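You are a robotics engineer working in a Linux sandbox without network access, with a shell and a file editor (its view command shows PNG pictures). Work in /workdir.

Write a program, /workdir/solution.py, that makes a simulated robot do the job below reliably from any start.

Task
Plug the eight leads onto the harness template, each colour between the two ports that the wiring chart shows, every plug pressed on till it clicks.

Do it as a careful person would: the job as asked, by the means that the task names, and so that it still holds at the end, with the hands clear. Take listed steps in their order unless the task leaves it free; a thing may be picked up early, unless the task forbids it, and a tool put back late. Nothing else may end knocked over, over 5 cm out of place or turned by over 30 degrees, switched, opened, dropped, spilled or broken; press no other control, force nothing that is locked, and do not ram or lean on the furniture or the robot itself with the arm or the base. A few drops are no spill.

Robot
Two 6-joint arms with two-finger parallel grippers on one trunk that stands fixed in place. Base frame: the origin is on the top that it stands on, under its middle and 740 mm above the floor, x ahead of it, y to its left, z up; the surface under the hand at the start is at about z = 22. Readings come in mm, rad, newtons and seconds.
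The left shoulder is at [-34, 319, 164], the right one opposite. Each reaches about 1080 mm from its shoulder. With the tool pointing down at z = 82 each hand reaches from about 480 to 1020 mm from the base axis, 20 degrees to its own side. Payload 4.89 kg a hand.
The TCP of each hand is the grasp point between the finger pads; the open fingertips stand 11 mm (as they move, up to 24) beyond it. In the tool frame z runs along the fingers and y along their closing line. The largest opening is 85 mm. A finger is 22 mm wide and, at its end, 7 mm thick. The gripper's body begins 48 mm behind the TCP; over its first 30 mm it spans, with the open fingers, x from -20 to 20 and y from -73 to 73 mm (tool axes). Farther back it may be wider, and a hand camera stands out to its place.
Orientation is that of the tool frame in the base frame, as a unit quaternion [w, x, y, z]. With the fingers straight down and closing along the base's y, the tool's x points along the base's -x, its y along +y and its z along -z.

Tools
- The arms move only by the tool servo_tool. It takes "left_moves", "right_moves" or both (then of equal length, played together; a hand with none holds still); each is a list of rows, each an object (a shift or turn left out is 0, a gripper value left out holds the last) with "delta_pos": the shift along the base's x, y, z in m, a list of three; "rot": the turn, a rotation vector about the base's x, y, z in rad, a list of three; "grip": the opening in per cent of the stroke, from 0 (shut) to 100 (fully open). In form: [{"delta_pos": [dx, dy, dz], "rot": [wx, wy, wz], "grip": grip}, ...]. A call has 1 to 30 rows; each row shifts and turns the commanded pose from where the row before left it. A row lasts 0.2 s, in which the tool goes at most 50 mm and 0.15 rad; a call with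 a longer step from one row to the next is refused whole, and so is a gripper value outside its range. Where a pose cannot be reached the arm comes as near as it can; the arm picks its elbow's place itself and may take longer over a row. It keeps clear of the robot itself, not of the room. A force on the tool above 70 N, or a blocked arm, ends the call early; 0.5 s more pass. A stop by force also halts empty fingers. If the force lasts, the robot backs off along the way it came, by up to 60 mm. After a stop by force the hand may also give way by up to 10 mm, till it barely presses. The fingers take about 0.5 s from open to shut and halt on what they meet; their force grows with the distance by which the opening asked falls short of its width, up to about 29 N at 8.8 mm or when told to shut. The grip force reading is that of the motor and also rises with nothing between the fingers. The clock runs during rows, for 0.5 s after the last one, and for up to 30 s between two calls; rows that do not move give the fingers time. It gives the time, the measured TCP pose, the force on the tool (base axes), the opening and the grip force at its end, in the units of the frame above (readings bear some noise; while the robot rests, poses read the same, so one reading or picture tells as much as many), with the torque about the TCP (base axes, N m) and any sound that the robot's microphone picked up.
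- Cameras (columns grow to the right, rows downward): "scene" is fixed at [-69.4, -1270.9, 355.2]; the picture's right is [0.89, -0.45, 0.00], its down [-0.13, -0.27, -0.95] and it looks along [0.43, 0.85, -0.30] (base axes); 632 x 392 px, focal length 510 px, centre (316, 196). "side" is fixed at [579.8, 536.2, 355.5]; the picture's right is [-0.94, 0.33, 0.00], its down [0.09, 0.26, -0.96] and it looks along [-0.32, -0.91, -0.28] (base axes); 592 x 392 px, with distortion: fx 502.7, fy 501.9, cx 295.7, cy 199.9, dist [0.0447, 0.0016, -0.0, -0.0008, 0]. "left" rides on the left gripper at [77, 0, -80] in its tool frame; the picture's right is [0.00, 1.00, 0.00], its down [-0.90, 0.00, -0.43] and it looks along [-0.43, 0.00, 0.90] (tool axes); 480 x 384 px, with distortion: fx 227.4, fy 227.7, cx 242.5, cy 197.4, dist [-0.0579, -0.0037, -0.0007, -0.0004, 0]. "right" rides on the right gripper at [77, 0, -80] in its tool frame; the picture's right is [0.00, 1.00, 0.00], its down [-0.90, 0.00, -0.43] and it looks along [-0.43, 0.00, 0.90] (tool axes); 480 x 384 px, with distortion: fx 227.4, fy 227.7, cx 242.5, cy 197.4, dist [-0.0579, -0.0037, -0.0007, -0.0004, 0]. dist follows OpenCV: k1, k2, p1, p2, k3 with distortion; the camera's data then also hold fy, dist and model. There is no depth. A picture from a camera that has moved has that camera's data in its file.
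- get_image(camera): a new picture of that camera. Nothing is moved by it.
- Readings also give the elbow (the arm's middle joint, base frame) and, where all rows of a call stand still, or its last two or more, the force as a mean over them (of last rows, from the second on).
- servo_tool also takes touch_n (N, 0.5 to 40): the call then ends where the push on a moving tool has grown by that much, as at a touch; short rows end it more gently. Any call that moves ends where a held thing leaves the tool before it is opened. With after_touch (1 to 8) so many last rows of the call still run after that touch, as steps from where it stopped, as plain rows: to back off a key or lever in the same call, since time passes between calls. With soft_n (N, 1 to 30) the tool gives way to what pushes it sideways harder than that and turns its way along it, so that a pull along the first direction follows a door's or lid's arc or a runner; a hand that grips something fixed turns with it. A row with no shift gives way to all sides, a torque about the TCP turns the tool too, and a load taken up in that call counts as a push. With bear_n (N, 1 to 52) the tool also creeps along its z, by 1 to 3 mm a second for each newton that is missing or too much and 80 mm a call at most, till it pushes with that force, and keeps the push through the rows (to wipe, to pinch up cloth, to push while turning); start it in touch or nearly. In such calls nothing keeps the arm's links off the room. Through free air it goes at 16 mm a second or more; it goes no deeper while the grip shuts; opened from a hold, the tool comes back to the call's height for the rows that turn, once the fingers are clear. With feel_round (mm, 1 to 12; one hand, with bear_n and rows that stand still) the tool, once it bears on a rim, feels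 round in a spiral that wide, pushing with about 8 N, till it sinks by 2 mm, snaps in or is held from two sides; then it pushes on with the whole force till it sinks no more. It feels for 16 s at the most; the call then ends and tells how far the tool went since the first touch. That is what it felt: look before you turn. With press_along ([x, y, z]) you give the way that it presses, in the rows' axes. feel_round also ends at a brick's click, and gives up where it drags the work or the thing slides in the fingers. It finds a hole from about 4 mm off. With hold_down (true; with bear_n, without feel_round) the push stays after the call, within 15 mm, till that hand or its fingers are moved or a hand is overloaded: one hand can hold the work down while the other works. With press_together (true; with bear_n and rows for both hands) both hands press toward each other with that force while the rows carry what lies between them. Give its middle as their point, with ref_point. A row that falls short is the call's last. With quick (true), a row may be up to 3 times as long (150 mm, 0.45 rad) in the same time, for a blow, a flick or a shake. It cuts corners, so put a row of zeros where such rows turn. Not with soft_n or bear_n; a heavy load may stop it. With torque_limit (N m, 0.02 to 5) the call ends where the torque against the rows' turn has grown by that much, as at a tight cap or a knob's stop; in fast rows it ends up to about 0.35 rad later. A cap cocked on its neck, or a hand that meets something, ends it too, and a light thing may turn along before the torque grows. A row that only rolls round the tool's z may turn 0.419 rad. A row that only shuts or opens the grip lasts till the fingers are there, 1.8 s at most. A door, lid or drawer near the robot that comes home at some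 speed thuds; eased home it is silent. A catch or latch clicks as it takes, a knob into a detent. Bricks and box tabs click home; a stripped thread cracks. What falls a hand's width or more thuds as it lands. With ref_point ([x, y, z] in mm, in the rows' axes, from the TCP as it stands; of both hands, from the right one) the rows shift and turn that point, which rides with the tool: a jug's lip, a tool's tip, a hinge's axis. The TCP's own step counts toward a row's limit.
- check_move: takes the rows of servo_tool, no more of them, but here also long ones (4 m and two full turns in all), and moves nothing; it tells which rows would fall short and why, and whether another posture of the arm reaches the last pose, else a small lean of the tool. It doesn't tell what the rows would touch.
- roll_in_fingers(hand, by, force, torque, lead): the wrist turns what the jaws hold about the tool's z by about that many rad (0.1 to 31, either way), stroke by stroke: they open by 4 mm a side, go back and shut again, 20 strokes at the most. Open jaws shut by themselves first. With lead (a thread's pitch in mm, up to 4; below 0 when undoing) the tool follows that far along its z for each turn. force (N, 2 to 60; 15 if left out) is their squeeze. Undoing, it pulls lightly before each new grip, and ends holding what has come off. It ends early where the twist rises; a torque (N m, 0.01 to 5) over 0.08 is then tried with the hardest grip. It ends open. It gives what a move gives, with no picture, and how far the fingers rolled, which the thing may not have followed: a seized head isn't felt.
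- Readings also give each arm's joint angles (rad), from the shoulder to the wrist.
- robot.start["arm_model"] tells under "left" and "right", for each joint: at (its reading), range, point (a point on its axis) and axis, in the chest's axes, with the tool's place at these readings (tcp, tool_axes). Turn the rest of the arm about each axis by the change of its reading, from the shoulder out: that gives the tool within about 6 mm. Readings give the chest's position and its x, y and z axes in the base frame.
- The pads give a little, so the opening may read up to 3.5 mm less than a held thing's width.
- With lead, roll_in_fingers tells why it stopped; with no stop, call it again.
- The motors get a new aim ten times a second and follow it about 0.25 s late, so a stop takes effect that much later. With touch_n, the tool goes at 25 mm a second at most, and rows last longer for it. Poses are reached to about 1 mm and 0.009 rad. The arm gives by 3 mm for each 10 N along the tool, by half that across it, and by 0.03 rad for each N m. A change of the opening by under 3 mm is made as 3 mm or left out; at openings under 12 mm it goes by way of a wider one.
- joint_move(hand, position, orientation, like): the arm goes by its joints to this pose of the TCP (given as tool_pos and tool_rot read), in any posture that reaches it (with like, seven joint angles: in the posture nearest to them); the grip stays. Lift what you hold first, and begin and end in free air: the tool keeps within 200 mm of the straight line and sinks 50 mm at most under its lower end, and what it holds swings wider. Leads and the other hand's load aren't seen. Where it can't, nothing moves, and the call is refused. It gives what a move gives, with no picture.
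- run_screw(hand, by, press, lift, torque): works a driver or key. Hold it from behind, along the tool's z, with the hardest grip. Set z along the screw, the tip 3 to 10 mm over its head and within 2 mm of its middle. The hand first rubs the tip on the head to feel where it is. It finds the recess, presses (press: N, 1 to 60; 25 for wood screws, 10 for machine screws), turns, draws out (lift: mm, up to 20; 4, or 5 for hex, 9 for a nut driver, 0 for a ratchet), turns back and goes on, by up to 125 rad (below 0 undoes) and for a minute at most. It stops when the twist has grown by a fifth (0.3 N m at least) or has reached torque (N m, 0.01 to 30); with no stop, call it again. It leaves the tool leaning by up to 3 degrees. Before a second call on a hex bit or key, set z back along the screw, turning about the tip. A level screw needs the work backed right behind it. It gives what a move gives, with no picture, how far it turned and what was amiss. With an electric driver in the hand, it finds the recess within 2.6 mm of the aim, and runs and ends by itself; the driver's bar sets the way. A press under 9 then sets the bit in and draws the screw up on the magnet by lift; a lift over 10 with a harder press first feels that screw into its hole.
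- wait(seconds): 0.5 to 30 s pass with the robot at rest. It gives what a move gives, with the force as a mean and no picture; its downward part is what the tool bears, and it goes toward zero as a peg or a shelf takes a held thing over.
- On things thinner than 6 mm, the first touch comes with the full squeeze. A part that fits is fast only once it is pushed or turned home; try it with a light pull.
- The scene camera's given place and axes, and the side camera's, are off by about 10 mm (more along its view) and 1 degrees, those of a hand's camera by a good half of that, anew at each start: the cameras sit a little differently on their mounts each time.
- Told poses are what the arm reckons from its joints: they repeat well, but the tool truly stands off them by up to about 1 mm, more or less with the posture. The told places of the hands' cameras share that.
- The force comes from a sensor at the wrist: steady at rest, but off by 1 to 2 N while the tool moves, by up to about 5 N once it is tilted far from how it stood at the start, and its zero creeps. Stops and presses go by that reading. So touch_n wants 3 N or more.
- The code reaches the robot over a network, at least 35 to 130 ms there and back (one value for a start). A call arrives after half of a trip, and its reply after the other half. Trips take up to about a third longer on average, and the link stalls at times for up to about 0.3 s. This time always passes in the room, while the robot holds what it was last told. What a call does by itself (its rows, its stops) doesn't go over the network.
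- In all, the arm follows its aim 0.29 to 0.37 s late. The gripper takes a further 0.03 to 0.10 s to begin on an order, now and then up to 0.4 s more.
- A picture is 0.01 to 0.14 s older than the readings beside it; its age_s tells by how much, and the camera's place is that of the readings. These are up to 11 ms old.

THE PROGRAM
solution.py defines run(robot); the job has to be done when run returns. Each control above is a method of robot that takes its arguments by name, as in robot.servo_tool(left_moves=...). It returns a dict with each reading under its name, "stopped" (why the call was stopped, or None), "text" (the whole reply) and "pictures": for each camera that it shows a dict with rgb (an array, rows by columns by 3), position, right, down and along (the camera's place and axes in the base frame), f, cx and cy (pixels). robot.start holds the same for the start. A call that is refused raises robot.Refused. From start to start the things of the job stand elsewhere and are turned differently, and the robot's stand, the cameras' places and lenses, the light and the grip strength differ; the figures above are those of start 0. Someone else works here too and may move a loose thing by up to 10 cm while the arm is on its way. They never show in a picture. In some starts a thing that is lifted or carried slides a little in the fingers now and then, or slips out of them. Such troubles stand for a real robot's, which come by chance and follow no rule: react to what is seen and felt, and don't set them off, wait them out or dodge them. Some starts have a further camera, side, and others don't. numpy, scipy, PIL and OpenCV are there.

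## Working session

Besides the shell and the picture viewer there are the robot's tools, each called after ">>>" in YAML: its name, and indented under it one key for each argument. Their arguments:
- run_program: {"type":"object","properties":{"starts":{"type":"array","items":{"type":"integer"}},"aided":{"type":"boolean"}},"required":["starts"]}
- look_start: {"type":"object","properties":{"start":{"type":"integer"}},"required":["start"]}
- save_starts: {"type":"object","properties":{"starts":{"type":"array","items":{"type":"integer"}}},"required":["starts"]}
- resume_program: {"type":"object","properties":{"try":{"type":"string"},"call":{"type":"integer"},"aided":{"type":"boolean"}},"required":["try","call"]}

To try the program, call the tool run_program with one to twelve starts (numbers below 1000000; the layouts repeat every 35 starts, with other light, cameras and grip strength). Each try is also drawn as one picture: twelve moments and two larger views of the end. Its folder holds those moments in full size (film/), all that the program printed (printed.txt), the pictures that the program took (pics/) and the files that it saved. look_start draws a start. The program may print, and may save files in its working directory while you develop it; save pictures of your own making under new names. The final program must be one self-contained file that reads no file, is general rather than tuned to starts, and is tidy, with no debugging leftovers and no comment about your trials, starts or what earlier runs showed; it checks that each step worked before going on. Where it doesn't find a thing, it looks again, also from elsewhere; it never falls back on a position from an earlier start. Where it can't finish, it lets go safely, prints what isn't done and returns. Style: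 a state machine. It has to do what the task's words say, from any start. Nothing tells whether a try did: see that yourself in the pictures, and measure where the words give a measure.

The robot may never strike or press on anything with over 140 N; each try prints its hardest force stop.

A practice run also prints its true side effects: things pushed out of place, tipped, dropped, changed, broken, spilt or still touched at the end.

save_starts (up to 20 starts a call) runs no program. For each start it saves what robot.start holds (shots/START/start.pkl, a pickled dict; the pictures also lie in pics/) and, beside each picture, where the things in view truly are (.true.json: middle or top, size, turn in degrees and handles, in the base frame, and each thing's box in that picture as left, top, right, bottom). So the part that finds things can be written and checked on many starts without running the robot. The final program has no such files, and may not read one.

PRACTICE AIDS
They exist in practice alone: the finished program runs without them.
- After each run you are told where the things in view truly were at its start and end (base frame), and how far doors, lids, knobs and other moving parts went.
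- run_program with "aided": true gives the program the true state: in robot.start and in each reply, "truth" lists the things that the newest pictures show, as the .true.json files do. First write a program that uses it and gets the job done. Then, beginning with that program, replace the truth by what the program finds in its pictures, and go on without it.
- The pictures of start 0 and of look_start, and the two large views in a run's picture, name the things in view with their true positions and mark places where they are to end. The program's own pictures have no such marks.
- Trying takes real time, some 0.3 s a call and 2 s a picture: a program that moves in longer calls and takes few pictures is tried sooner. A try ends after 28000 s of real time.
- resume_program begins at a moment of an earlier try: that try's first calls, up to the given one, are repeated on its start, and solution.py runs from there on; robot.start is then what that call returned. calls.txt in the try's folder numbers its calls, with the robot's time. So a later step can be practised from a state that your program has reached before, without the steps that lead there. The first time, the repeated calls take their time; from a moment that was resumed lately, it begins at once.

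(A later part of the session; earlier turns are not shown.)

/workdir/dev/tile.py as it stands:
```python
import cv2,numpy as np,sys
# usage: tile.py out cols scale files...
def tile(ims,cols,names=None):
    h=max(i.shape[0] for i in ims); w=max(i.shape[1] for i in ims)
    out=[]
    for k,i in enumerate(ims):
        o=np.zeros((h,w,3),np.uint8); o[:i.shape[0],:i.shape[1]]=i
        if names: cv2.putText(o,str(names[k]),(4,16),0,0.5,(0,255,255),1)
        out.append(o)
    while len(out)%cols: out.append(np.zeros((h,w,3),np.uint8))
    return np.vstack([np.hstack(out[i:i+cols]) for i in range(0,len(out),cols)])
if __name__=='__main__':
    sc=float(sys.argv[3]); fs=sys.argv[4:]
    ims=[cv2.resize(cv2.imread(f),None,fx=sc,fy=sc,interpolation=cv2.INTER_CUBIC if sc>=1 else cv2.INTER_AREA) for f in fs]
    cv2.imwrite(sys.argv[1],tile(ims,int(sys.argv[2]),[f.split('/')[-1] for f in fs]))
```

```bash
cd /workdir; cat dev/parts/p5_look.py; cat dev/fv.py dev/fz.py
```

```text
# ---------------------------------------------------------------- looking about

class Eyes:
    """Finds the template, the chart and the plugs, and keeps the room's maps up to date."""

    def __init__(self, hand):
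        self.hand, self.room = hand, hand.room
        self.board = self.chart = self.wiring = None
        self.balance = np.ones(3, np.float32)
        shape = self.room.grid.shape[:2]
        self.bench, self.bare = np.zeros(shape, bool), np.zeros(shape, bool)
        self.cords = {colour: np.zeros(shape, bool) for colour in COLOURS}
        self.hints = {colour: np.zeros(shape, np.float32) for colour in COLOURS}
        self.loose = {colour: [] for colour in COLOURS}
        self.stations, self.references = [], []

    def look_from(self, pose, lowest=70.0):
        self.hand.travel(pose, opening=STROKE, lowest=lowest, rest=1)
        return self.hand.look()

    def vantage(self, targets, eyes, spread=25.0):
        """The pose, quickest to reach, that puts the camera at one of these places with the targets in view."""
        hand, targets, eyes = self.hand, np.atleast_2d(targets), np.atleast_2d(eyes)
        bearing = hand.arm.bearing(targets.mean(0))
        turns = np.array(list(itertools.product(np.r_[hand.pose[3], bearing + np.arange(-150, 151, 15)],
                                                (-25, -12, 0, 6, 12, 25, 38, 50))))
        poses = np.hstack([np.repeat(eyes, len(turns), 0), np.tile(turns, (len(eyes), 1))])
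        axes = tool_axes(poses)
        x, y, z = np.einsum("tni,nij->jtn", targets[:, None] - poses[:, :3], axes)
        depth, high = 0.9 * z - 0.43 * x, 0.9 * x + 0.43 * z
        poses[:, :3] -= axes @ CAMERA
        seen = (high - spread > -0.05 * depth) & (high + spread < 0.75 * depth) & (abs(y) + spread < 0.95 * depth)
        lowest = np.where(self.room.beside("board", poses) < 45, max(hand.arches - 13, 30), 30)
        poses = poses[seen.all(0) & (poses[:, 2] > lowest)]
        effort = np.linalg.norm(poses[:, :3] - hand.pose[:3], axis=1) + 5 * np.hypot(*(poses - hand.pose)[:, 3:].T)
        effort += 0.8 * abs(poses[:, 3] - bearing) + 2 * abs(poses[:, 4] - 15)
        clear = hand.margin(poses, STROKE) > 12 if len(poses) else np.zeros(0, bool)
        return poses[clear][effort[clear].argmin()] if clear.any() else None

    def find_board(self):
        """Finds the template, and from several views of it how the camera sits on the hand."""
        hand = self.hand
        for x, y in ((380, -390), (380, -200), (380, -600), (480, -390), (330, -390)):
            first = self.look_from([x, y, 250, 0, 10], lowest=250)
            rough = spot_board(first)
            if rough is not None:
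                break
        else:
            raise Stuck("the template is not in sight")
        self.room.put_board(rough)
        self.room.planes = [chart_solid(np.r_[on_board(rough, [OUTLINE[1] + 5, 0, 0])[:2], rough[3]])]
        pictures = [first.picture]
        for x, y, z, yaw, pitch in ((45, 0, 125, 0, 12), (10, -40, 85, 80, 5), (30, 0, 70, 0, 38), (10, 60, 85, -95, 5),
                                    (20, 40, 110, -150, -10)):
            pose = np.r_[on_board(rough, [x, y, z]), yaw + rough[3], pitch]
            if hand.margin(pose, STROKE)[0] > 8:
                pictures.append(self.look_from(pose).picture)
        fits = [fit_board(pictures, lambda x: (x[:4], x[4:]), np.r_[shifted(rough, first.axes @ shift), shift, 0, 0, 0],
                          lambda x: np.r_[x[4:7] / 20, (x[2] - BOARD_TOP) * 0.5], (12, 9, 7, 5, 3, 2, 1.5))
                for shift in itertools.product((-9, 0, 9), (-9, 0, 9), (0,))]
        x, share = max(fits, key=lambda fit: fit[1])
        if share < 0.4:
            raise Stuck("the template's edges do not fit")
        self.board, hand.mount = x[:4], x[4:]
        self.room.put_board(self.board)
        around = box_grid((-200, 100, -260, 260), 4.0)
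        outside = ~in_box(around, np.array(OUTLINE) * 1.15)
        around = on_board(self.board, around) * [1, 1, 0]
        views = [View(p, hand.mount) for p in pictures]
        tone = np.median(np.vstack([v.sample(around)[outside & v.shows(around)] for v in views]), 0)
        self.balance = (WOOD / tone).astype(np.float32)

    def board_views(self):
        """Views of the template's four quarters, from the same poses each time."""
        if self.stations:
            return [self.look_from(pose, lowest=110) for pose in self.stations]
        stations, views = [], []
        for x, y in ((60, -93), (-60, -93), (-60, 93), (60, 93)):
            middle = on_board(self.board, [x, y, 0])
            pose = self.vantage(middle, [middle + (dx, 0, 210) for dx in (0, -15)], spread=72)
            if pose is not None:
                stations.append(pose)
                views.append(self.look_from(pose, lowest=110))
        self.stations = stations
        return views

    def stray(self, colour, seated):
        known = seated + [place * [1, 1, 0] for place in self.loose[colour]]
        return find_stray(self.board_views(), self.references, self.balance, self.board, colour, known)

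    def find_wiring(self):
        near = np.r_[on_board(self.board, [OUTLINE[1] + 40, 0, 0])[:2], self.board[3]]
        views = []
        for x, y, z, yaw, pitch in ((90, 0, 250, -175, 25), (80, 60, 220, -165, 25), (80, -60, 220, -180, 25),
                                    (40, 0, 280, -175, 30)):
            pose = np.r_[on_board(self.board, [x, y, z]), yaw + self.board[3], pitch]
            if self.hand.margin(pose, STROKE)[0] > 10:
                views.append(self.look_from(pose))
                reading = read_chart(views, self.balance, near)
                if reading:
                    self.chart, self.wiring = reading
                    behind = level(self.board[3])
                    self.room.planes = [chart_solid(self.chart), [(-behind, -behind @ self.chart - CHART_DEPTH)]]
                    return
        raise Stuck("the chart cannot be read")

    def hidden(self, view, points):
        """Whether the template or the chart stands between the camera and points beside the template."""
        rise = (view.eye - points) / (view.eye[2] - points[..., 2:])
        covered = np.zeros(points.shape[:-1], bool)
        for name in ("board", "parts"):
            top = self.room.layers[name][0]
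            covered |= (self.room.beside(name, points + rise * (top - points[..., 2:])) < 1) & (points[..., 2] < top)
        return covered

    def scan(self, views):
        """Takes in from these views where the bench is bare, and where cords and loose plugs lie."""
        room, sightings = self.room, []
        nearest = np.full(self.bench.shape, np.inf)
        for view in views:
            corners = room.cells(view.eye + np.outer((-1.2, 1.2), (1, 1, 0)) * view.eye[2])
            part = tuple(slice(*ends) for ends in corners)
            flat = room.grid[part] + UP * 2
            rgb = cv2.GaussianBlur(view.rgb * self.balance, (0, 0), 0.6)
            ground = ground_of(rgb, 60 * view.focal[0] / view.eye[2])
            tint, shade = chroma(rgb), rgb[..., 0] / ground[..., 0]
            wood = (abs(tint[..., 0] + 4) < 25) & (abs(tint[..., 1]) < 11) & (shade > 0.74) & (shade < 1.3)
            wood &= rgb[..., 0] > 0.35 * np.percentile(rgb[:200, :, 0], 70)
            likes = np.dstack([likeness(rgb, ground, colour) for colour in COLOURS] + [wood]).astype(np.float32)
            tinted = (view.sample(flat, rgb / ground) - 1) @ unit(CORD_TINTS).T
            away = np.linalg.norm((flat - view.eye)[..., :2], axis=-1) / view.eye[2]
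            seen = view.shows(flat) & (away < 1.15) & ~self.hidden(view, flat)
            low, high = view.sample(flat, likes), view.sample(flat + UP * 9, likes)
            wood, best = np.zeros_like(self.bench), seen & (away < nearest[part])
            wood[part] = (low[..., -1] > 0.6) & seen
            self.bench |= wood
            nearest[part][best], self.bare[part][best] = away[best], wood[part][best]
            for k, colour in enumerate(COLOURS):
                self.cords[colour][part][best] = ((tinted.argmax(-1) == k) & (tinted[..., k] > 0.22))[best]
                self.hints[colour][part][best] = high[..., k][best]
                blobs = self.blobs(view, rgb, colour, flat[0, 0] + UP * 9, high[..., k] > 0.5, wood)
                sightings += [(doubt, colour, place) for doubt, place in blobs]
        for colour in COLOURS:
            kept = [p for p in self.loose[colour] if nearest[room.cells(p)] > 0.8]
            rivals = [p for other in HUES for p in self.loose[other] if colour not in HUES]
            for _, _, place in sorted((s for s in sightings if s[1] == colour), key=lambda s: s[0]):
                if all(np.linalg.norm((place - p)[:2]) > gap for ps, gap in ((kept, 15), (rivals, 12)) for p in ps):
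                    kept.append(place)
            self.loose[colour] = kept

    def blobs(self, view, rgb, colour, corner, mask, wood):
        """(doubt, place) of each plug-sized blob with bench around it, in a map that begins at that corner."""
        room, found = self.room, []
        _, _, stats, centres = cv2.connectedComponentsWithStats(
            cv2.morphologyEx(mask.astype(np.uint8), cv2.MORPH_OPEN, disc(3)))
        for stat, centre in zip(stats[1:], centres[1:]):
            place = corner + np.r_[centre[::-1], 0] * room.STEP
            away = np.linalg.norm((place - view.eye)[:2]) / view.eye[2]
            ring = place + level(np.arange(0, 360, 10.0)) * 22
            around = wood[room.cells(ring)].sum() / max((room.beside("board", ring) > 8).sum(), 12)
            if not (100 < stat[cv2.CC_STAT_AREA] * room.STEP ** 2 < 600 and stat[2:4].max() * room.STEP < 36
                    and away < 1.1 and around > 0.4 and view.shows(place + (ring - place) * 0.6).all()
                    and min(room.beside("board", place) - 2, room.beside("clutter", place) - 4) > 0
                    and room.gap(place[None], skip=room.layers)[0] > 2):
                continue
            tone = np.median(view.sample((place + (ring - place) * 0.15)[None], rgb)[0], 0)
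            alike = np.linalg.norm(view.sample(ring[None], rgb)[0] - tone, axis=1) < 0.2 * np.linalg.norm(tone)
            if alike.mean() < 0.2 and could_be(tone, colour):
                found.append((away + 1 - around + 2 * alike.mean(), place))
        return found

    def hunches(self, colour, centre, reach):
        """The few places within reach where the bench shows most of a colour, be it no whole plug."""
        room, places = self.room, []
        allowed = (np.linalg.norm((room.grid - centre)[..., :2], axis=-1) < reach) & (room.layers["clutter"][1] > 4)
        allowed &= (room.layers["board"][1] > 0) & ((room.layers["loose"][1] > 2) | (colour in HUES))
        density = cv2.GaussianBlur(self.hints[colour] * allowed, (0, 0), 2.8)
        while len(places) < 3 and density.max() > 0.3:
            places.append(room.grid[np.unravel_index(density.argmax(), density.shape)] + UP * 11)
            density[np.linalg.norm((room.grid - places[-1])[..., :2], axis=-1) < 25] = 0
        return places

    def survey(self):
        """Looks over the bench all round the template."""
        views = []
        for x, y in ((195, 325), (45, 315), (-105, 315), (10, 0), (-105, -315), (45, -315), (195, -335)):
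            spot = on_board(self.board, [x, y, 0]) * [1, 1, 0]
            poses = [np.r_[spot + [dx, 0, 150], 0, pitch] for dx, pitch in ((0, 15), (-20, 10), (30, 25), (60, 35))]
            clear = [pose for pose in poses if self.hand.margin(pose, STROKE)[0] > 10]
            if clear:
                views.append(self.look_from(clear[0], lowest=150))
        room = self.room
        room.put("clutter", 50.0, np.zeros_like(self.bench))
        self.scan(views)
        top = cv2.morphologyEx(self.bench.astype(np.uint8), cv2.MORPH_OPEN, disc(16))
        past_edge = room.grid[..., 1] < np.percentile(room.grid[top > 0][:, 1], 1)
        room.put("edge", -100.0, past_edge)
        clutter = ~self.bench & ~past_edge & (room.layers["board"][1] > 30)
        clutter = cv2.morphologyEx(clutter.astype(np.uint8), cv2.MORPH_OPEN, disc(11))
        room.put("clutter", 50.0, clutter > 0)
        for places in self.loose.values():
            places[:] = [p for p in places if room.beside("clutter", p) > 6]

    def glance(self, places, spread=55.0):
        """Looks down on these places of the bench from as near as shows them all; gives the view, or None."""
        middle = np.mean(places, 0) * [1, 1, 0]
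        for height, aside in ((200, 0), (230, 0), (230, 40), (270, 40), (320, 80)):
            pose = self.vantage(places, middle + UP * height + aside * level(np.arange(0, 360, 45.0)), spread)
            if pose is not None:
                view = self.look_from(pose, lowest=100)
                self.scan([view])
                return view
        return None

    def wholeness(self, view, colour):
        """Near 1 if the cord runs unbroken from plug to plug, much less if another lies across it."""
        ends, step = np.array(self.loose[colour][:2]), 0.6
        low, high = ends.min(0) - 110, ends.max(0) + 110
        grid = box_grid((low[0], high[0], low[1], high[1]), step) + UP * 2
        rgb = cv2.GaussianBlur(view.sample(grid, view.rgb.astype(np.float32)) * self.balance, (0, 0), 0.8)
        around = low[0] - 150, high[0] + 150, low[1], high[1]
        others = [c for c in COLOURS if c != colour and (c == "black" or any(in_box(p, around) for p in self.loose[c]))]
        share = cord_share(rgb / ground_of(rgb, 90) - 1, colour, others or ["white"])
        share[~view.shows(grid)] = 0
        unseen = self.hidden(view, grid) | (self.room.beside("board", grid) < 8)
        ridge = (share > 0.35) & (share >= cv2.dilate(share, disc(1))) & ~unseen
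        plugs = [np.linalg.norm(grid - view.at_height(view.project(p), 2.0), axis=-1) < 9 for p in ends]
        for floor in np.arange(1.4, 0.1, -0.05):
            _, parts = cv2.connectedComponents(((share > floor) | unseen | plugs[0] | plugs[1]).astype(np.uint8))
            if plugs[0].any() and set(parts[plugs[0]]) & set(parts[plugs[1]]):
                on_cord = ridge & np.isin(parts, parts[plugs[0]])
                return floor / np.median(share[on_cord]) if on_cord.any() else 1.0
        return 0.0

    def cord_toward(self, colour, place):
        """A point of the cord a hand's width from the plug at that place, or None."""
        _, parts = cv2.connectedComponents(cv2.dilate(self.cords[colour].astype(np.uint8), disc(2)))
        away = np.linalg.norm((self.room.grid - place)[..., :2], axis=-1)
        own = np.isin(parts, parts[self.cords[colour] & (away < 16)]) & (away > 45) & (away < 65)
        return np.median(self.room.grid[own], 0) if own.any() else None

    def hooked(self, colour):
        """Whether a cord goes from its plug in under the template's near edge, and on behind its foot."""
        def local(points):
            return (np.reshape(points, (-1, 3)) - self.board[:3]) @ spin(self.board[3])
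        near, right = OUTLINE[0], OUTLINE[2]
        plugs = local(self.loose[colour])
        cord = local(self.room.grid[self.cords[colour] | (self.hints[colour] > 0.5)])
        x, y, _ = cord[in_box(cord, (near - 42, near - 2, right - 25, right + 120))].T
        if in_box(plugs, (near - 170, near, right - 80, right + 120)).sum() != 1 or len(x) < 15 or x.max() < near - 22:
            return False
        return np.polyval(np.polyfit(x, y, int(np.ptp(x) > 22)), FOOT[0]) > FOOT[1] - 3

    def past_foot(self, place):
        return (place - on_board(self.board, FOOT)) @ level(self.board[3]) > 0

    def bare_without(self, colour):
        def around(mask, cells):
            return cv2.dilate(mask.astype(np.uint8), disc(cells)) > 0
        others = np.any([self.cords[c] for c in COLOURS if c not in (colour, "black")], 0)
        open_bench = (self.room.layers["clutter"][1] > 10) & (self.room.layers["board"][1] > 10)
        return self.bare | around(self.cords[colour], 8) & ~around(others, 1) & open_bench

    def lifted(self, colour):
        """Takes a lead off the maps of the bench."""
        self.bare, self.loose[colour] = self.bare_without(colour), []
        self.cords[colour][:] = self.hints[colour][:] = False

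    def elbow_room(self, colour):
        """For each cell, how far the bench is bare around it once that lead is gone."""
        taken = ~self.bare_without(colour)
        return self.room.distances(cv2.morphologyEx(taken.astype(np.uint8), cv2.MORPH_OPEN, disc(1)) > 0)

    def examine(self, colour, place):
        """Looks at a plug from three sides and gives how it lies, or None if there is none."""
        views, first = [], heading(self.hand.pose[:3] - place)
        for third in range(3):
            eyes = np.array([place + r * (level(first + 120.0 * third + a) * np.sin(t) + UP * np.cos(t))
                             for a in (0, -25, 25) for t in np.radians((36, 27)) for r in (150, 185)])
            ground, along = place * [1, 1, 0] + UP * 3, np.arange(8, 140, 6.0)[:, None]
            open_view = [self.room.gap(ground + unit(e - ground) * along, ("loose",)).min() > 6 for e in eyes]
            for choice in (eyes[open_view], place + (eyes - place) * [0.25, 0.25, 1.15]):
                pose = self.vantage(place, choice) if len(choice) else None
                if pose is not None:
                    views.append(self.look_from(pose, lowest=min(pose[2], self.hand.pose[2])))
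                    break
        fits = []
        for with_metal in (False, True):
            plug = fit_plug(views, self.balance, place, colour, with_metal)
            fits += [plug] if plug and plug.match > 0.45 else []
            if fits and fits[0].match > 0.75:
                break
        return max(fits, key=lambda fit: fit.match, default=None)
import sys,cv2,glob,os,json,numpy as np
from tile import tile
def pics(run):
    d='../runs/'+run; calls=[l.split() for l in open(d+'/calls.txt')]
    g=[(int(c[0]),float(c[1])) for c in calls if c[3]=='get_image']
    f=sorted((x for x in glob.glob(d+'/pics/*_right.png') if int(os.path.basename(x).split('_')[0])>0),key=lambda x:int(os.path.basename(x).split('_')[0]))
    return [(n,t,x) for (n,t),x in zip(g,f)],calls
if __name__=='__main__':
    ims=[]
    for a in sys.argv[1:]:
        run,ns=a.split(':'); P,calls=pics(run)
        if ns=='list':
            last=0; out=''
            for n,t,x in P:
                p=json.load(open(x[:-3]+'json'))['position']
                out+=(f'\n+{n-last-1} | ' if n-last>2 else '')+f'{n}@{t:.0f}({p[0]:.0f},{p[1]:.0f},{p[2]:.0f}) '; last=n
            print('\n'.join(l[:200] for l in out.splitlines())); continue
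        for n in ns.split(','):
            n,t,x=next((p for p in P if p[0]>=int(n)),P[-1]); im=cv2.imread(x)
            cv2.putText(im,f'{run[4:]} {n} {t:.0f}s',(3,14),0,0.5,(0,255,255),1); ims.append(im)
    if ims: cv2.imwrite('a.png',tile(ims,3))
import sys,cv2,json,numpy as np
from fv import pics
from tile import tile
from core import View
# fz.py run x,y,z half n,n,n
run=sys.argv[1]; p=np.array(sys.argv[2].split(','),float); h=int(sys.argv[3]); P,_=pics(run); ims=[]
for n in sys.argv[4].split(','):
    n,t,x=next((q for q in P if q[0]>=int(n)),P[-1]); im=cv2.imread(x); d=json.load(open(x[:-3]+'json')); d['rgb']=im
    c=View(d).project(p); M=np.array([[180/h,0,180-c[0]*180/h],[0,180/h,180-c[1]*180/h]])
    im=cv2.warpAffine(im,M,(360,360),flags=cv2.INTER_CUBIC); cv2.putText(im,f'{n} {t:.0f}s',(3,14),0,0.5,(0,255,255),1); ims.append(im)
cv2.imwrite('a.png',tile(ims,4))
```

```bash
cd /workdir; cat dev/parts/p4_arm.py
```

```text
# ---------------------------------------------------------------- the arm and the room

UPPER_ARM, FOREARM, WRIST_SIDE, WRIST_LINK, WRIST_BACK = 425.0, 392.0, 133.5, 100.0, 242.0
CAMERA = np.array([77.0, 0.0, -80.0 - TIP])
# The mast on the trunk and the parked left arm, as rods: one end, the other end, the distance to keep.
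TRUNK = [((-15, 0, 0), (-150, 0, 900), 54), ((106, 290, 0), (-85, 220, 540), 135)]


def hand_points(opening):
    """Points over the hand's surface, in tool axes from the fingertips."""
    inner = opening / 2
    outer = inner + FINGER_THICKNESS
    rings = [(0, 11, inner), (0, 11, outer), (-5, 9, outer + 6), (-15, 10, outer + 6), (-28, 11, outer + 6),
             (-38, 12, outer + 12), (-52, 18, max(outer + 26, 48)), (-72, 20, 64 + opening / 9),
             (-100, 22, 64 + opening / 9)]
    points = [(x * half, side * y, z) for z, half, y in rings for side in (-1, 1) for x in (-1, -0.5, 0, 0.5, 1)]
    points += [(x * 21, y, -72) for x in (-1, 1) for y in (-35, 0, 35)]
    points += [(*(out[:2] * r), z) for z, r in ((-100, 36), (-140, 48), (-190, 42), (-235, 46))
               for out in level(np.arange(0, 360, 45.0))]
    points += [(-60, y, z) for y in (-16, -5, 5, 16) for z in (-104, -119, -135, -150)]
    points += [CAMERA + (x, y, z) for x, z in ((-13, -4), (15, 9), (26, -16), (0, -28)) for y in (-16, 16)]
    return np.array(points, float)


class Arm:
    """Joint angles of the right arm at poses, and how far it then stays from itself."""

    def __init__(self, start):
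        model = start["arm_model"]["right"]
        self.shoulder = np.array(start["chest position"], float) + model["point"][0]
        self.limits = np.array(model["range"], float)[[0, 1, 3, 4, 5, 6]]

    def bearing(self, point):
        """The yaw at which the last joint is about in the middle of its range."""
        away = point[..., :2] - self.shoulder[:2]
        side = WRIST_SIDE / np.maximum(np.linalg.norm(away, axis=-1), 240)
        return heading(away) - np.degrees(np.arcsin(side))

    def solve(self, poses):
        """Gives the joints' least margin (rad), the least margin to the arm itself, and the wrist's balls."""
        axes, tips = tool_axes(poses), poses[:, :3] - self.shoulder
        tool_x, tool_y, tool_z = np.moveaxis(axes, -1, 0)
        wrist = tips - (WRIST_BACK + TIP) * tool_z
        radius = np.linalg.norm(wrist[:, :2], axis=1)
        first = np.radians(heading(wrist)) - np.arcsin(WRIST_SIDE / np.maximum(radius, WRIST_SIDE))
        out = level(np.degrees(first))
        side = np.cross(UP, out)
        link = unit(np.cross(tool_z, side))
        knuckle = wrist - WRIST_LINK * link
        x, z = (knuckle * out).sum(1), knuckle[:, 2]
        bend = np.clip((x * x + z * z - UPPER_ARM ** 2 - FOREARM ** 2) / (2 * UPPER_ARM * FOREARM), -1, 1)
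        third = np.arccos(bend)
        second = np.pi / 2 - np.arctan2(z, x) - np.arctan2(FOREARM * np.sin(third), UPPER_ARM + FOREARM * bend)
        fourth = np.arctan2(link[:, 2], (link * out).sum(1)) + second + third
        fifth = np.arccos(np.clip((tool_z * side).sum(1), -1, 1))
        nominal = np.degrees(first) - poses[:, 3]
        sixth = np.degrees(np.arctan2((link * tool_y).sum(1), -(link * tool_x).sum(1)))
        joints = np.stack([first, second, third, fourth, fifth, np.radians(nominal + wrap(sixth - nominal))], 1)
        slack = np.minimum(joints - self.limits[:, 0], self.limits[:, 1] - joints).min(1)
        slack = np.minimum(slack, np.minimum(np.sin(fifth) - 0.4, (radius - 165) / 100))

        joint = 138 * side
        elbow = joint + UPPER_ARM * (out * np.sin(second)[:, None] + UP * np.cos(second)[:, None])
        local = np.array([(0, s * y, z) for s in (-1, 1) for y, z in ((48, -24), (60, -59), (60, -89))]
                         + [(82, 0, -115), (0, 0, -114), (0, 0, -170), (0, 0, -229)], float)
        balls = np.stack([knuckle, knuckle - 60 * side, knuckle - 127 * side], 1)
        parts = np.concatenate([tips[:, None] + local @ np.swapaxes(axes, 1, 2), balls], 1)
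        sizes = np.array([42] * 6 + [42, 85, 85, 85] + [90] * 3)
        gaps = [segment_distance(parts, a[:, None], b[:, None]) - sizes - r for a, b, r in (
            (0 * joint - UP * self.shoulder[2], 0 * joint, 62), (0 * joint, joint, 60), (joint, elbow, 55))]
        gaps.append(segment_distance(parts[:, :10], (elbow - 131 * side)[:, None], balls[:, 2:]) - sizes[:10] - 34)
        balls = np.concatenate([wrist[:, None], balls], 1)
        rods = [(joint, elbow, 50), (elbow + 9 * side, elbow - 111 * side, 55), (elbow - 131 * side, balls[:, 3], 38),
                (balls[:, 1], balls[:, 3], 40), (wrist, tips, 45)]
        for a, b, size in rods:
            points = np.linspace(a, b, 8, axis=1) + self.shoulder
            gaps += [segment_distance(points, np.array(foot), np.array(top)) - size - r for foot, top, r in TRUNK]
        return slack, np.hstack(gaps).min(1), balls + self.shoulder


class Room:
    """What stands on the bench, as maps of the distance to things of a few heights."""
    BOX, STEP = (-60, 800, -1000, 320), 1.5

    def __init__(self):
        self.grid = box_grid(self.BOX, self.STEP)
        self.layers, self.planes = {}, []

    def cells(self, points):
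        index = np.rint((points[..., :2] - (self.BOX[0], self.BOX[2])) / self.STEP).astype(int)
        return tuple(np.clip(index[..., k], 0, self.grid.shape[k] - 1) for k in (0, 1))

    def distances(self, mask):
        cells = np.minimum(cv2.distanceTransform((~mask).astype(np.uint8), cv2.DIST_L2, 5), 400)
        return (cells - 0.5) * self.STEP

    def put(self, name, top, mask):
        self.layers[name] = top, self.distances(mask)

    def put_posts(self, name, top, radius, places):
        mask = np.zeros(self.grid.shape[:2], bool)
        if len(places):
            mask[self.cells(np.array(places))] = True
        self.layers[name] = top, self.distances(mask) + self.STEP / 2 - radius

    def put_board(self, board):
        local = (self.grid - board[:3]) @ spin(board[3])
        self.put("board", BOARD_TOP, in_box(local, OUTLINE))
        self.put("parts", PARTS_TOP, np.any([in_box(local, p) for p in PARTS], 0))
        self.put("lever", LEVER_TOP, in_box(local, LEVER))

    def beside(self, name, points):
        """Level distance of points from the things of one map."""
        return self.layers[name][1][self.cells(points)]

    def gap(self, points, skip=()):
        """Distance of points from the nearest thing; below 0 inside one. The bench itself is left out."""
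        cells, gap = self.cells(points), np.full(points.shape[:-1], 300.0)
        for name, (top, layer) in self.layers.items():
            if name not in skip:
                beside, above = layer[cells], points[..., 2] - top
                gap = np.minimum(gap, np.where((beside > 0) & (above > 0), np.hypot(beside, above),
                                               np.maximum(beside, above)))
        for solid in self.planes:
            gap = np.minimum(gap, np.max([points @ normal - offset for normal, offset in solid], 0))
        return gap


class Stuck(Exception):
    """A step did not go as planned; the state machine looks again and goes on."""


class Hand:
    """Moves the right hand along ways that are checked against the arm and the room."""

    def __init__(self, robot):
        self.robot, self.reply = robot, robot.start
        self.arm, self.room = Arm(robot.start), Room()
        self.mount, self.opening = np.zeros(6), STROKE
        self.clicks = self.pops = 0
        self.arches = 0.0   # how high the cords of seated plugs may stand over the template
        self.pose = np.zeros(5)
        self.pose[3] = self.arm.bearing(np.array(self.reply["right_tool_pos"], float))
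        self.follow()

    def measured(self):
        w, x, y, z = self.reply["right_tool_rot"]
        axes = Rotation.from_quat([x, y, z, w]).as_matrix()
        return np.array(self.reply["right_tool_pos"], float) + TIP * axes[:, 2], axes

    def follow(self):
        """Takes the measured pose for the commanded one, as the robot does after a stop."""
        tip, self.axes = self.measured()
        yaw = self.pose[3] + wrap(heading(self.axes[:, 1]) - 90 - self.pose[3])
        self.pose = np.r_[tip, yaw, np.degrees(np.arctan2(self.axes[2, 0], -self.axes[2, 2]))]

    @property
    def force(self):
        return np.array(self.reply.get("right_mean force", self.reply["right_contact_force"]), float)

    @property
    def width(self):
        return self.reply["right_opening"]

    def nearest_turn(self, place, yaw):
        """That yaw as the last joint can take it at that place."""
        middle = self.arm.bearing(place)
        return middle + wrap(yaw - middle)

    def margin(self, poses, opening, skip=()):
        """The room (mm) left around the hand and arm at each pose; below 0 the pose is not to be taken."""
        poses = np.atleast_2d(poses)
        slack, own, balls = self.arm.solve(poses)
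        local = hand_points(opening)
        points = poses[:, None, :3] + local @ np.swapaxes(tool_axes(poses), 1, 2)
        allowance = np.clip(-local[:, 2] * 0.06 - 1, 0, 8)
        bench = np.where(local[:, 2] < -20, points[..., 2], 300 * points[..., 2])
        gap = np.minimum(self.room.gap(points, skip), bench) - allowance
        wrist = np.minimum(self.room.gap(balls, skip), balls[..., 2]) - 68
        return np.min([gap.min(1), wrist.min(1), own, (slack - 0.06) * 100], 0)

    def leeway(self, poses, force):
        """The room (mm) that the arm has from itself when it pushes down from these poses with that force."""
        slack, own, _ = self.arm.solve(np.array(poses) - [0, 0, 0.33 * force + 4, 0, 0])
        return np.minimum(own, (slack - 0.06) * 100)

    def steps(self, way, speed=240.0, rate=40.0):
        """The poses of the rows that follow a way at that many mm/s and degrees/s."""
        poses = []
        for a, b in zip(way, way[1:]):
            angle = np.hypot(*(b - a)[3:])
            travel = np.linalg.norm((b - a)[:3]) + np.radians(angle) * TIP
            poses += list(np.linspace(a, b, int(max(travel / speed, angle / rate) / 0.2) + 2)[1:])
        return np.array(poses)

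    def listen(self, reply):
        sounds = " ".join(line for line in reply["text"].splitlines() if "heard" in line)
        self.clicks += sounds.count("snap")
        self.pops += sounds.count("pop")
        return reply

    def send(self, rows, **options):
        self.reply = self.listen(self.robot.servo_tool(right_moves=rows, **options))
        if self.reply["stopped"] or "bear_n" in options:
            self.follow()
        return self.reply["stopped"]

    def move(self, *way, speed=240.0, rate=40.0, opening=None, rest=0, **options):
        """Follows the way unchecked. Only a touch that was asked for may stop it; tells whether one did."""
        poses = self.steps([self.pose] + [np.array(p, float) for p in way], speed, rate)
        # The force reading shifts as the tool turns, so a call that feels for a touch turns by little.
        turned = np.cumsum(np.hypot(*np.diff(np.vstack([self.pose, poses]), axis=0)[:, 3:].T)) * ("touch_n" in options)
        parts = [part for run in np.split(poses, np.flatnonzero(np.diff(turned // 35)) + 1)
                 for part in np.array_split(run, -(-len(run) // 26))]
        for part in parts:
            rows = []
            for pose in part:
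                axes = tool_axes(pose)
                shift = pose[:3] - self.pose[:3] - TIP * (axes - self.axes)[:, 2]
                rows.append({"delta_pos": list(shift / 1000),
                             "rot": list(Rotation.from_matrix(axes @ self.axes.T).as_rotvec())})
                self.pose, self.axes = pose, axes
            if opening is not None:
                rows[0]["grip"], self.opening, opening = 100 * opening / STROKE, opening, None
            stopped = self.send(rows + [{}] * rest * (part is parts[-1]), **options)
            if stopped and "as much as was asked" in stopped:
                return True
            if stopped:
                raise Stuck(stopped)
        tip, axes = self.measured()
        off = np.linalg.norm(tip - self.pose[:3]) + 50 * np.linalg.norm(axes - self.axes)
        if rest or off > 25:
            self.follow()
        if off > 25:
            raise Stuck("the arm fell short")
        return False

    def grip(self, opening):
        self.opening = min(opening, STROKE)
        self.send([{"grip": 100 * self.opening / STROKE}])

    def shut(self, gently):
        """Shuts the fingers; gently, it goes by small steps, in case they meet something that stands fast."""
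        openings = [*np.arange(self.opening - 3.5, RADIUS, -3.5)] * int(gently) + [0.0]
        self.opening = 0.0
        self.send([{"grip": 100 * opening / STROKE} for opening in openings])

    def look(self):
        return View(self.listen(self.robot.get_image(camera="right"))["pictures"]["right"], self.mount)

    def route(self, goal, opening, lowest=70.0, over_board=0.0):
        """The shortest clear way to a pose by up, across and down, by way of one more pose if need be."""
        here, ways = self.pose, [[]]
        middle = (here + goal) / 2
        outward = unit((middle[:3] - self.arm.shoulder) * [1, 1, 0])
        for height in (lowest, lowest + 30, lowest + 80, lowest + 150):
            a, b = (np.r_[p[:2], max(p[2], height), p[3:]] for p in (here, goal))
            ways.append([a, b])
            for out, pitch in itertools.product((0, 40, 90, 160, -60), (middle[4], 0, 25)):
                via = np.r_[(a + b)[:3] / 2 + out * outward, middle[3], pitch]
                ways += [[a, via, b], [a, np.r_[via[:3], a[3], pitch], np.r_[via[:3], b[3], pitch], b]]
        for out, pitch in itertools.product((40, 90, 160), (0, 25)):
            a, b = (np.r_[p[:3] + out * unit((p[:3] - self.arm.shoulder) * [1, 1, 0]), p[3:]] for p in (here, goal))
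            a[2], b[2] = max(a[2], lowest), max(b[2], lowest)
            ways.append([a, np.r_[a[:4], pitch], np.r_[b[:4], pitch], b])
        ways = [(self.steps([here] + way + [goal], 60, 25), way) for way in ways]
        ends = self.margin([here, goal], opening)
        for poses, way in sorted(ways, key=lambda pair: len(pair[0]) + 5 * self.among_cords(pair[0])):
            near = [np.linalg.norm(poses[:, :3] - p[:3], axis=1) + np.hypot(*(poses - p)[:, 3:].T)
                    for p in (here, goal)]
            need = np.minimum(5, np.minimum(ends[0] - 1 + near[0] / 12, ends[1] - 1 + near[1] / 12))
            if over_board and (poses[self.room.beside("board", poses) < 0, 2] < over_board).any():
                continue
            if (self.margin(poses, opening) >= need).all():
                return [p for p, before in zip(way + [goal], [here] + way) if abs(p - before).max() > 1e-6] or [goal]
        raise Stuck("no clear way")

    def among_cords(self, poses):
        """How deep a way goes among the cords on the template, but for where it begins and ends."""
        if not self.arches:
            return 0.0
        ends = np.min([p[2] - 10 + 2 * np.linalg.norm((poses - p)[:, :2], axis=1) for p in (self.pose, poses[-1])], 0)
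        return max(((np.minimum(ends, self.arches) - poses[:, 2]) * (self.room.beside("board", poses) < 45)).max(), 0)

    def travel(self, goal, opening=None, lowest=70.0, **options):
        width = max(self.width, opening or 0)
        return self.move(*self.route(np.array(goal, float), width, lowest), opening=opening, **options)
```

```bash
cd /workdir/dev; export PYTHONPATH=$PYTHONPATH:.; python fv.py 037_start28:list; cat ../runs/037_start28/printed.txt | tail -30; ls ../runs/037_start28
```

```text
+2 | 3@6(321,-388,367) 5@8(304,-370,266) 7@11(309,-477,218) 9@14(346,-371,222) 11@18(329,-243,218) 13@20(415,-286,222) 15@26(436,-378,400) 17@29(381,-474,232) 19@32(260,-476,234) 21@34(259,-288,233) 2
+29 | 77@144(274,-124,201) 79@147(209,-178,175) 81@149(360,-131,176) 83@151(272,-63,146) 
+19 | 103@188(229,-111,199) 105@190(299,-78,175) 107@191(184,-36,176) 109@193(246,-192,176) 
+14 | 124@249(341,-62,200) 126@251(352,-22,177) 128@252(247,-87,175) 130@254(410,-131,177) 
+16 | 147@292(323,-51,199) 149@293(386,-100,177) 151@295(367,22,175) 153@297(262,-108,175) 
+16 | 170@338(216,-671,230) 172@340(248,-557,230) 174@345(179,-12,200) 176@346(187,-29,177) 178@348(122,44,176) 180@349(39,-60,146) 
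+14 | 195@405(138,-106,201) 197@407(87,-130,176) 199@409(154,-199,176) 201@411(194,-51,145) 
+15 | 217@447(226,-72,197) 219@448(153,-105,176) 221@450(237,-153,176) 223@452(235,14,176) 
+15 | 239@504(399,-752,230) 241@505(365,-773,176) 243@507(289,-730,145) 245@509(223,-828,145) 
+14 | 260@570(381,-70,201) 262@572(465,-10,176) 264@573(342,9,176) 266@575(427,-117,145) 
+15 | 282@624(291,-685,200) 
+2 | 285@631(380,-475,232) 287@634(260,-475,234) 289@636(260,-289,233) 291@638(365,-288,233) 
+11 | 303@670(266,-693,200) 305@671(268,-766,176) 307@673(314,-664,145) 309@675(185,-663,145) 311@677(184,-679,161) 313@679(359,-699,144) 315@681(330,-627,145) 
+10 | 326@700(223,-739,200) 328@702(257,-811,176) 330@703(290,-690,177) 332@705(142,-768,176) 334@707(193,-721,161) 336@709(376,-708,177) 338@711(310,-603,176) 
+16 | 355@758(319,-743,200) 357@759(314,-759,175) 359@760(289,-673,145) 361@762(174,-701,145) 
+14 | 376@811(276,-696,201) 378@812(264,-752,175) 380@814(374,-694,177) 382@816(217,-637,176) 
+15 | 398@855(260,-697,196) 400@856(328,-653,177) 402@858(198,-673,144) 404@860(294,-762,144) 
+16 | 421@894(371,-658,162) 423@896(404,-847,177) 425@897(478,-786,176) 427@903(258,-5,161) 429@905(211,86,151) 431@906(107,66,176) 433@912(270,-628,176) 435@913(249,-722,175) 437@916(391,-743,176) 
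+10 | 448@936(495,-664,176) 450@937(383,-653,146) 452@939(390,-786,178) 454@946(201,58,179) 456@948(211,90,162) 458@949(183,96,161) 460@954(276,-623,176) 462@956(244,-714,176) 464@958(405,-716,176) 
+17 | 482@1011(340,-726,198) 484@1012(369,-751,176) 486@1013(313,-672,176) 488@1015(218,-763,145) 490@1018(304,-722,161) 492@1019(476,-682,146) 494@1021(425,-608,176) 
+18 | 513@1075(237,-748,198) 515@1076(255,-785,175) 517@1077(265,-689,176) 519@1079(125,-722,145) 521@1082(210,-725,161) 523@1084(391,-786,176) 525@1086(374,-693,176) 
+14 | 540@1137(299,-625,202) 542@1141(283,-530,175) 544@1143(225,-597,145) 546@1146(314,-694,176) 
+19 | 566@1186(315,-598,201) 568@1187(389,-585,176) 570@1189(305,-535,176) 572@1191(254,-657,145) 
+11 | 584@1226(210,-708,321) 586@1228(355,-677,161) 588@1230(503,-753,176) 590@1233(506,-609,177) 
+47 | 638@1364(378,-659,201) 640@1367(454,-671,176) 642@1369(357,-584,145) 644@1370(326,-697,145) 
+19 | 664@1431(380,-475,233) 666@1434(260,-474,233) 668@1436(260,-289,233) 670@1438(367,-288,233) 
+15 | 686@1473(381,-475,233) 688@1476(260,-475,233) 690@1478(260,-289,233) 692@1480(365,-288,233) 694@1484(403,-551,202) 696@1485(319,-635,160) 698@1487(462,-634,176) 700@1489(343,-637,176) 702@1491(2
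+3 | 746@1550(408,-573,200) 748@1555(380,-475,234) 750@1558(260,-474,233) 752@1561(262,-289,233) 754@1563(364,-289,232) 756@1568(466,-57,271) 758@1570(318,-66,271) 760@1572(167,-67,271) 762@1575(283,-
+3 | 790@1610(216,-721,200) 792@1612(193,-735,177) 794@1614(134,-670,144) 796@1615(42,-745,146) 798@1618(214,-702,160) 800@1620(389,-723,144) 802@1622(358,-652,146) 
+13 | 816@1647(106,-743,200) 818@1652(247,-557,231) 820@1654(311,-560,177) 822@1656(468,-616,176) 824@1658(441,-534,146) 
+10 | 835@1685(279,-584,271) 837@1688(299,-596,177) 839@1689(325,-679,144) 841@1692(455,-656,176) 
+11 | 853@1717(264,-574,231) 855@1718(287,-616,176) 857@1720(402,-716,145) 859@1722(416,-640,145) 861@1724(222,-549,161) 863@1726(39,-572,176) 
+22 | 886@1810(160,-636,200) 888@1814(466,-57,272) 890@1816(318,-67,271) 892@1818(167,-67,272) 894@1821(283,-382,271) 896@1823(168,-697,270) 898@1825(318,-696,271) 900@1827(468,-716,270) 902@1831(241,
+27 | 940@1990(390,-102,199) 942@1994(380,-474,233) 944@1997(261,-475,233) 946@1999(261,-289,233) 948@2001(365,-288,234) 950@2005(466,-57,271) 952@2007(317,-67,271) 954@2008(167,-66,271) 956@2011(283,
+6 | 975@2037(382,-140,201) 977@2039(447,-90,176) 979@2041(297,-74,145) 981@2043(328,-146,145) 983@2045(328,-104,176) 985@2047(329,-192,145) 987@2048(449,-196,145) 
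+15 | 1003@2078(380,-96,196) 1005@2079(348,-110,176) 1007@2081(441,-82,175) 1009@2082(387,53,177) 
+14 | 1024@2147(411,-63,200) 1026@2150(380,-474,233) 1028@2153(259,-476,233) 1030@2155(260,-289,233) 1032@2157(366,-289,232) 1034@2161(345,-226,177) 1036@2163(428,-81,176) 1038@2164(332,-80,176) 1040@
+11 | 1056@2204(362,-86,200) 1058@2206(347,-42,176) 1060@2208(216,-146,176) 1062@2209(301,-165,145) 
+18 | 1081@2247(239,-89,200) 1083@2248(320,-137,176) 1085@2250(282,3,176) 1087@2252(232,-140,145) 
+41 | 1129@2398(211,-88,201) 1131@2400(181,-16,176) 1133@2401(138,-130,176) 1135@2403(293,-69,176) 
+15 | 1151@2439(206,-94,201) 1153@2441(300,-120,176) 1155@2442(233,-15,176) 1157@2444(195,-162,144) 
+22 | 1180@2513(230,-722,200) 1182@2515(217,-735,176) 1184@2516(161,-668,145) 1186@2518(65,-739,145) 1188@2521(218,-707,161) 1190@2522(408,-730,176) 1192@2524(362,-655,145) 
+15 | 1208@2558(206,-708,197) 1210@2559(219,-730,176) 1212@2561(157,-667,145) 1214@2563(68,-744,145) 1216@2565(175,-708,161) 1218@2567(366,-694,176) 1220@2569(308,-628,145) 
+15 | 1236@2627(386,-75,201) 1238@2629(412,-24,176) 1240@2631(328,-55,145) 1242@2632(394,-168,145) 
+18 | 1261@2680(380,-475,233) 1263@2682(260,-475,233) 1265@2685(260,-288,233) 1267@2686(365,-288,232) 1269@2691(466,-57,271) 1271@2693(318,-67,271) 1273@2695(167,-67,271) 1275@2697(283,-382,271) 1277@
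+3 | 1303@2733(381,-476,233) 1305@2736(260,-475,233) 1307@2739(259,-289,233) 1309@2740(366,-288,233) 1311@2745(468,-57,272) 1313@2747(317,-67,271) 1315@2748(166,-67,271) 1317@2751(283,-382,271) 1319@2
+3 | 1345@2785(381,-475,234) 1347@2788(260,-474,233) 1349@2790(260,-289,233) 1351@2792(365,-288,233) 1353@2797(467,-57,271) 1355@2799(317,-67,271) 1357@2800(168,-66,271) 1359@2803(283,-382,271) 1361@2
+3 | 1387@2838(380,-474,233) 1389@2840(261,-474,234) 1391@2843(259,-289,233) 1393@2844(366,-288,233) 1395@2849(467,-57,271) 1397@2851(317,-68,271) 1399@2852(167,-67,270) 1401@2855(283,-381,272) 1403@2
solution.py:127: RuntimeWarning: overflow encountered in multiply
  r2 = np.minimum(x * x + y * y, 3.0)
solution.py:129: RuntimeWarning: overflow encountered in multiply
  return np.stack([x * gain + 2 * p1 * x * y + p2 * (r2 + 2 * x * x),
solution.py:130: RuntimeWarning: overflow encountered in multiply
  y * gain + 2 * p2 * x * y + p1 * (r2 + 2 * y * y)], -1)
solution.py:129: RuntimeWarning: invalid value encountered in add
  return np.stack([x * gain + 2 * p1 * x * y + p2 * (r2 + 2 * x * x),
solution.py:130: RuntimeWarning: invalid value encountered in add
  y * gain + 2 * p2 * x * y + p1 * (r2 + 2 * y * y)], -1)
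Not done: the black plug at jack.
calls.txt
film
film.png
pics
printed.txt
solution.py
```

```bash
cd /workdir/dev; export PYTHONPATH=$PYTHONPATH:.; python fv.py 037_start28:239,282,285,287,303,305,326,330,355,376,398,400
```

```text
(no output)
```

View /workdir/dev/a.png

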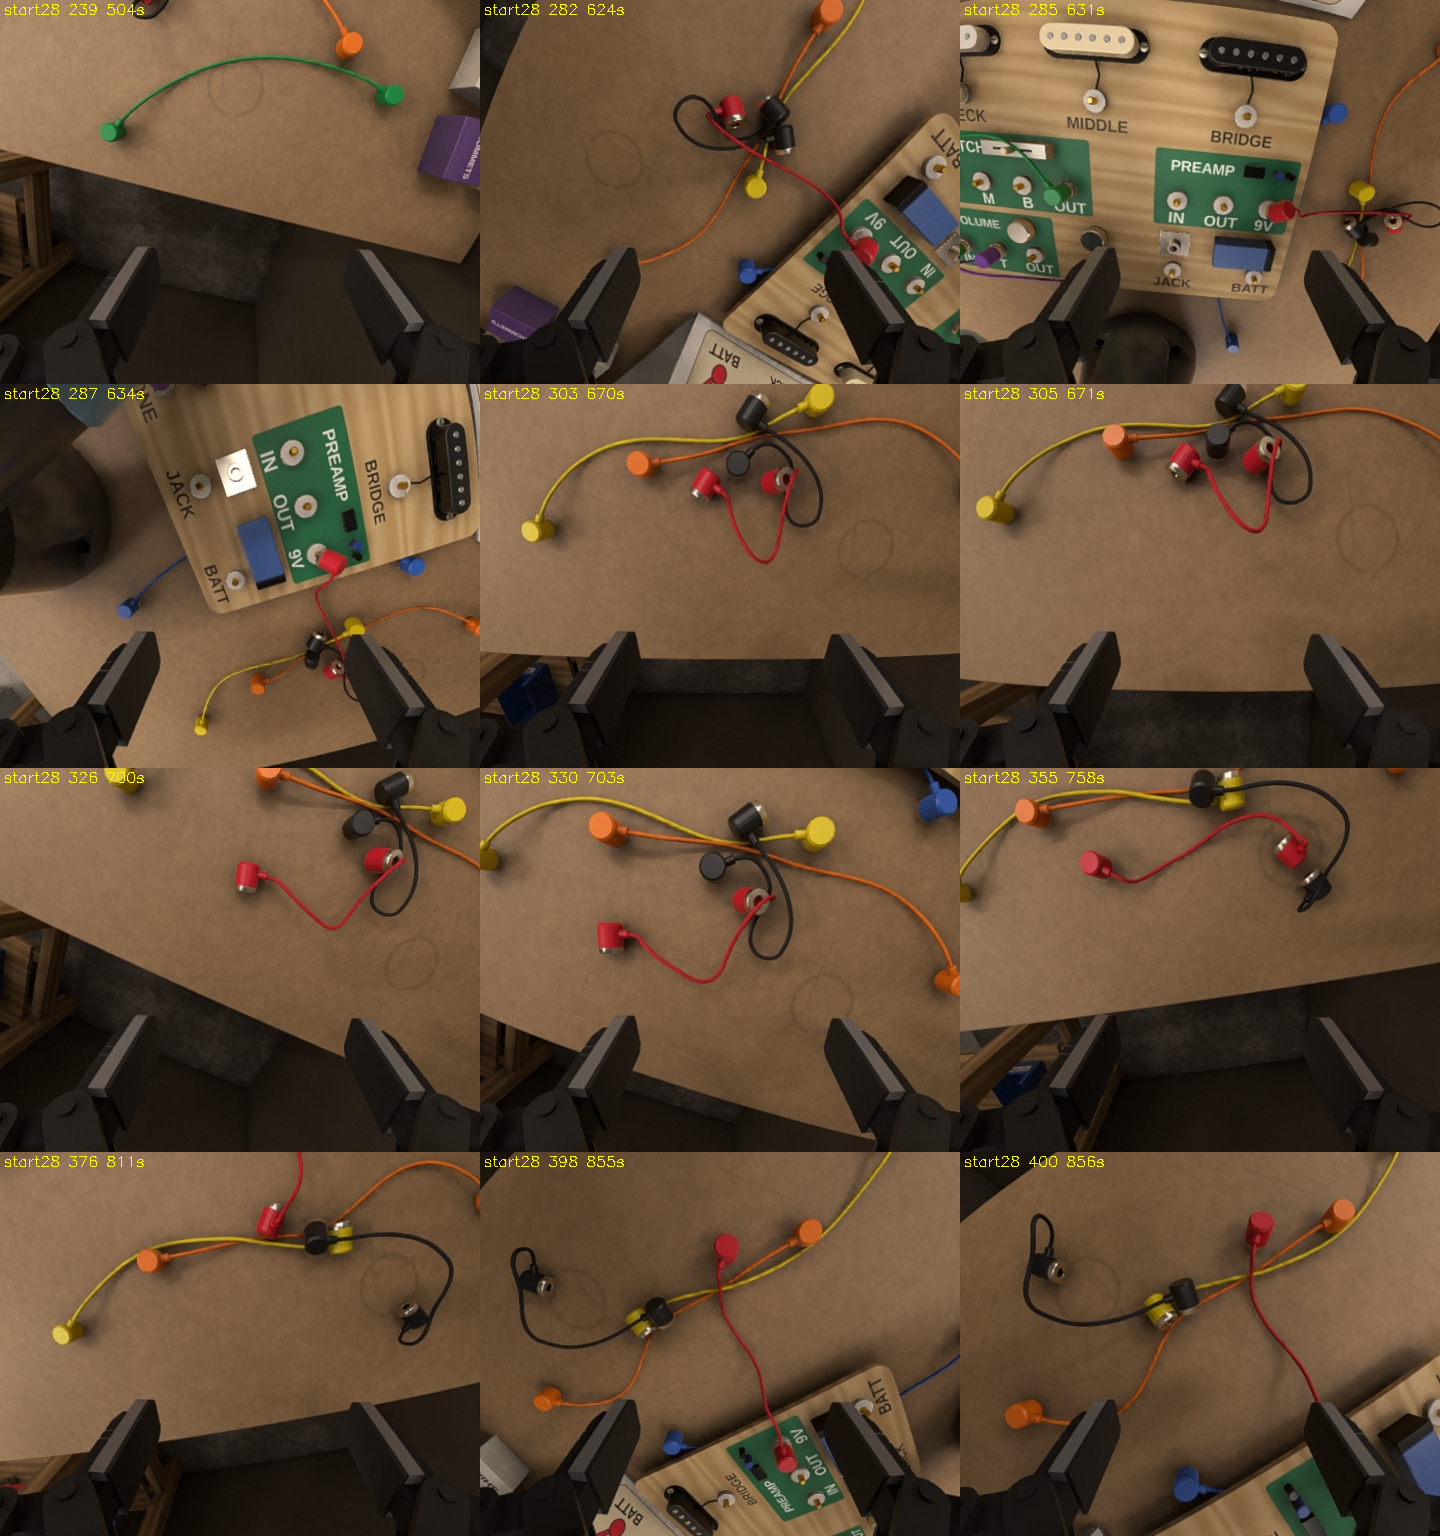

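```bash
cd /workdir/dev; export PYTHONPATH=$PYTHONPATH:.; sed -n 258,300p ../runs/037_start28/calls.txt | cut -c1-200; python fv.py 037_start28:25,27,29,31,260,262,264,266,886,940,975,977
```

```text
258 567.2 s servo_tool
259 569.8 s servo_tool
260 569.9 s get_image
261 571.5 s servo_tool
262 571.6 s get_image
263 573.2 s servo_tool
264 573.2 s get_image
265 575.0 s servo_tool
266 575.1 s get_image
267 580.7 s servo_tool
268 583.0 s servo_tool
269 584.1 s servo_tool
270 586.4 s servo_tool
271 591.1 s servo_tool
272 595.1 s servo_tool
273 598.9 s servo_tool
274 602.3 s servo_tool
275 607.2 s servo_tool
276 608.5 s servo_tool
277 610.4 s servo_tool
278 618.9 s servo_tool
279 620.0 s servo_tool
280 621.3 s servo_tool
281 624.1 s servo_tool
282 624.1 s get_image
283 627.8 s servo_tool
284 631.3 s servo_tool
285 631.3 s get_image
286 634.0 s servo_tool
287 634.1 s get_image
288 636.2 s servo_tool
289 636.3 s get_image
290 637.8 s servo_tool
291 637.9 s get_image
292 643.0 s servo_tool
293 645.2 s servo_tool
294 647.9 s servo_tool
295 649.1 s servo_tool
296 651.0 s servo_tool
297 655.9 s servo_tool
298 663.4 s servo_tool
299 665.7 s servo_tool
300 666.8 s servo_tool
```

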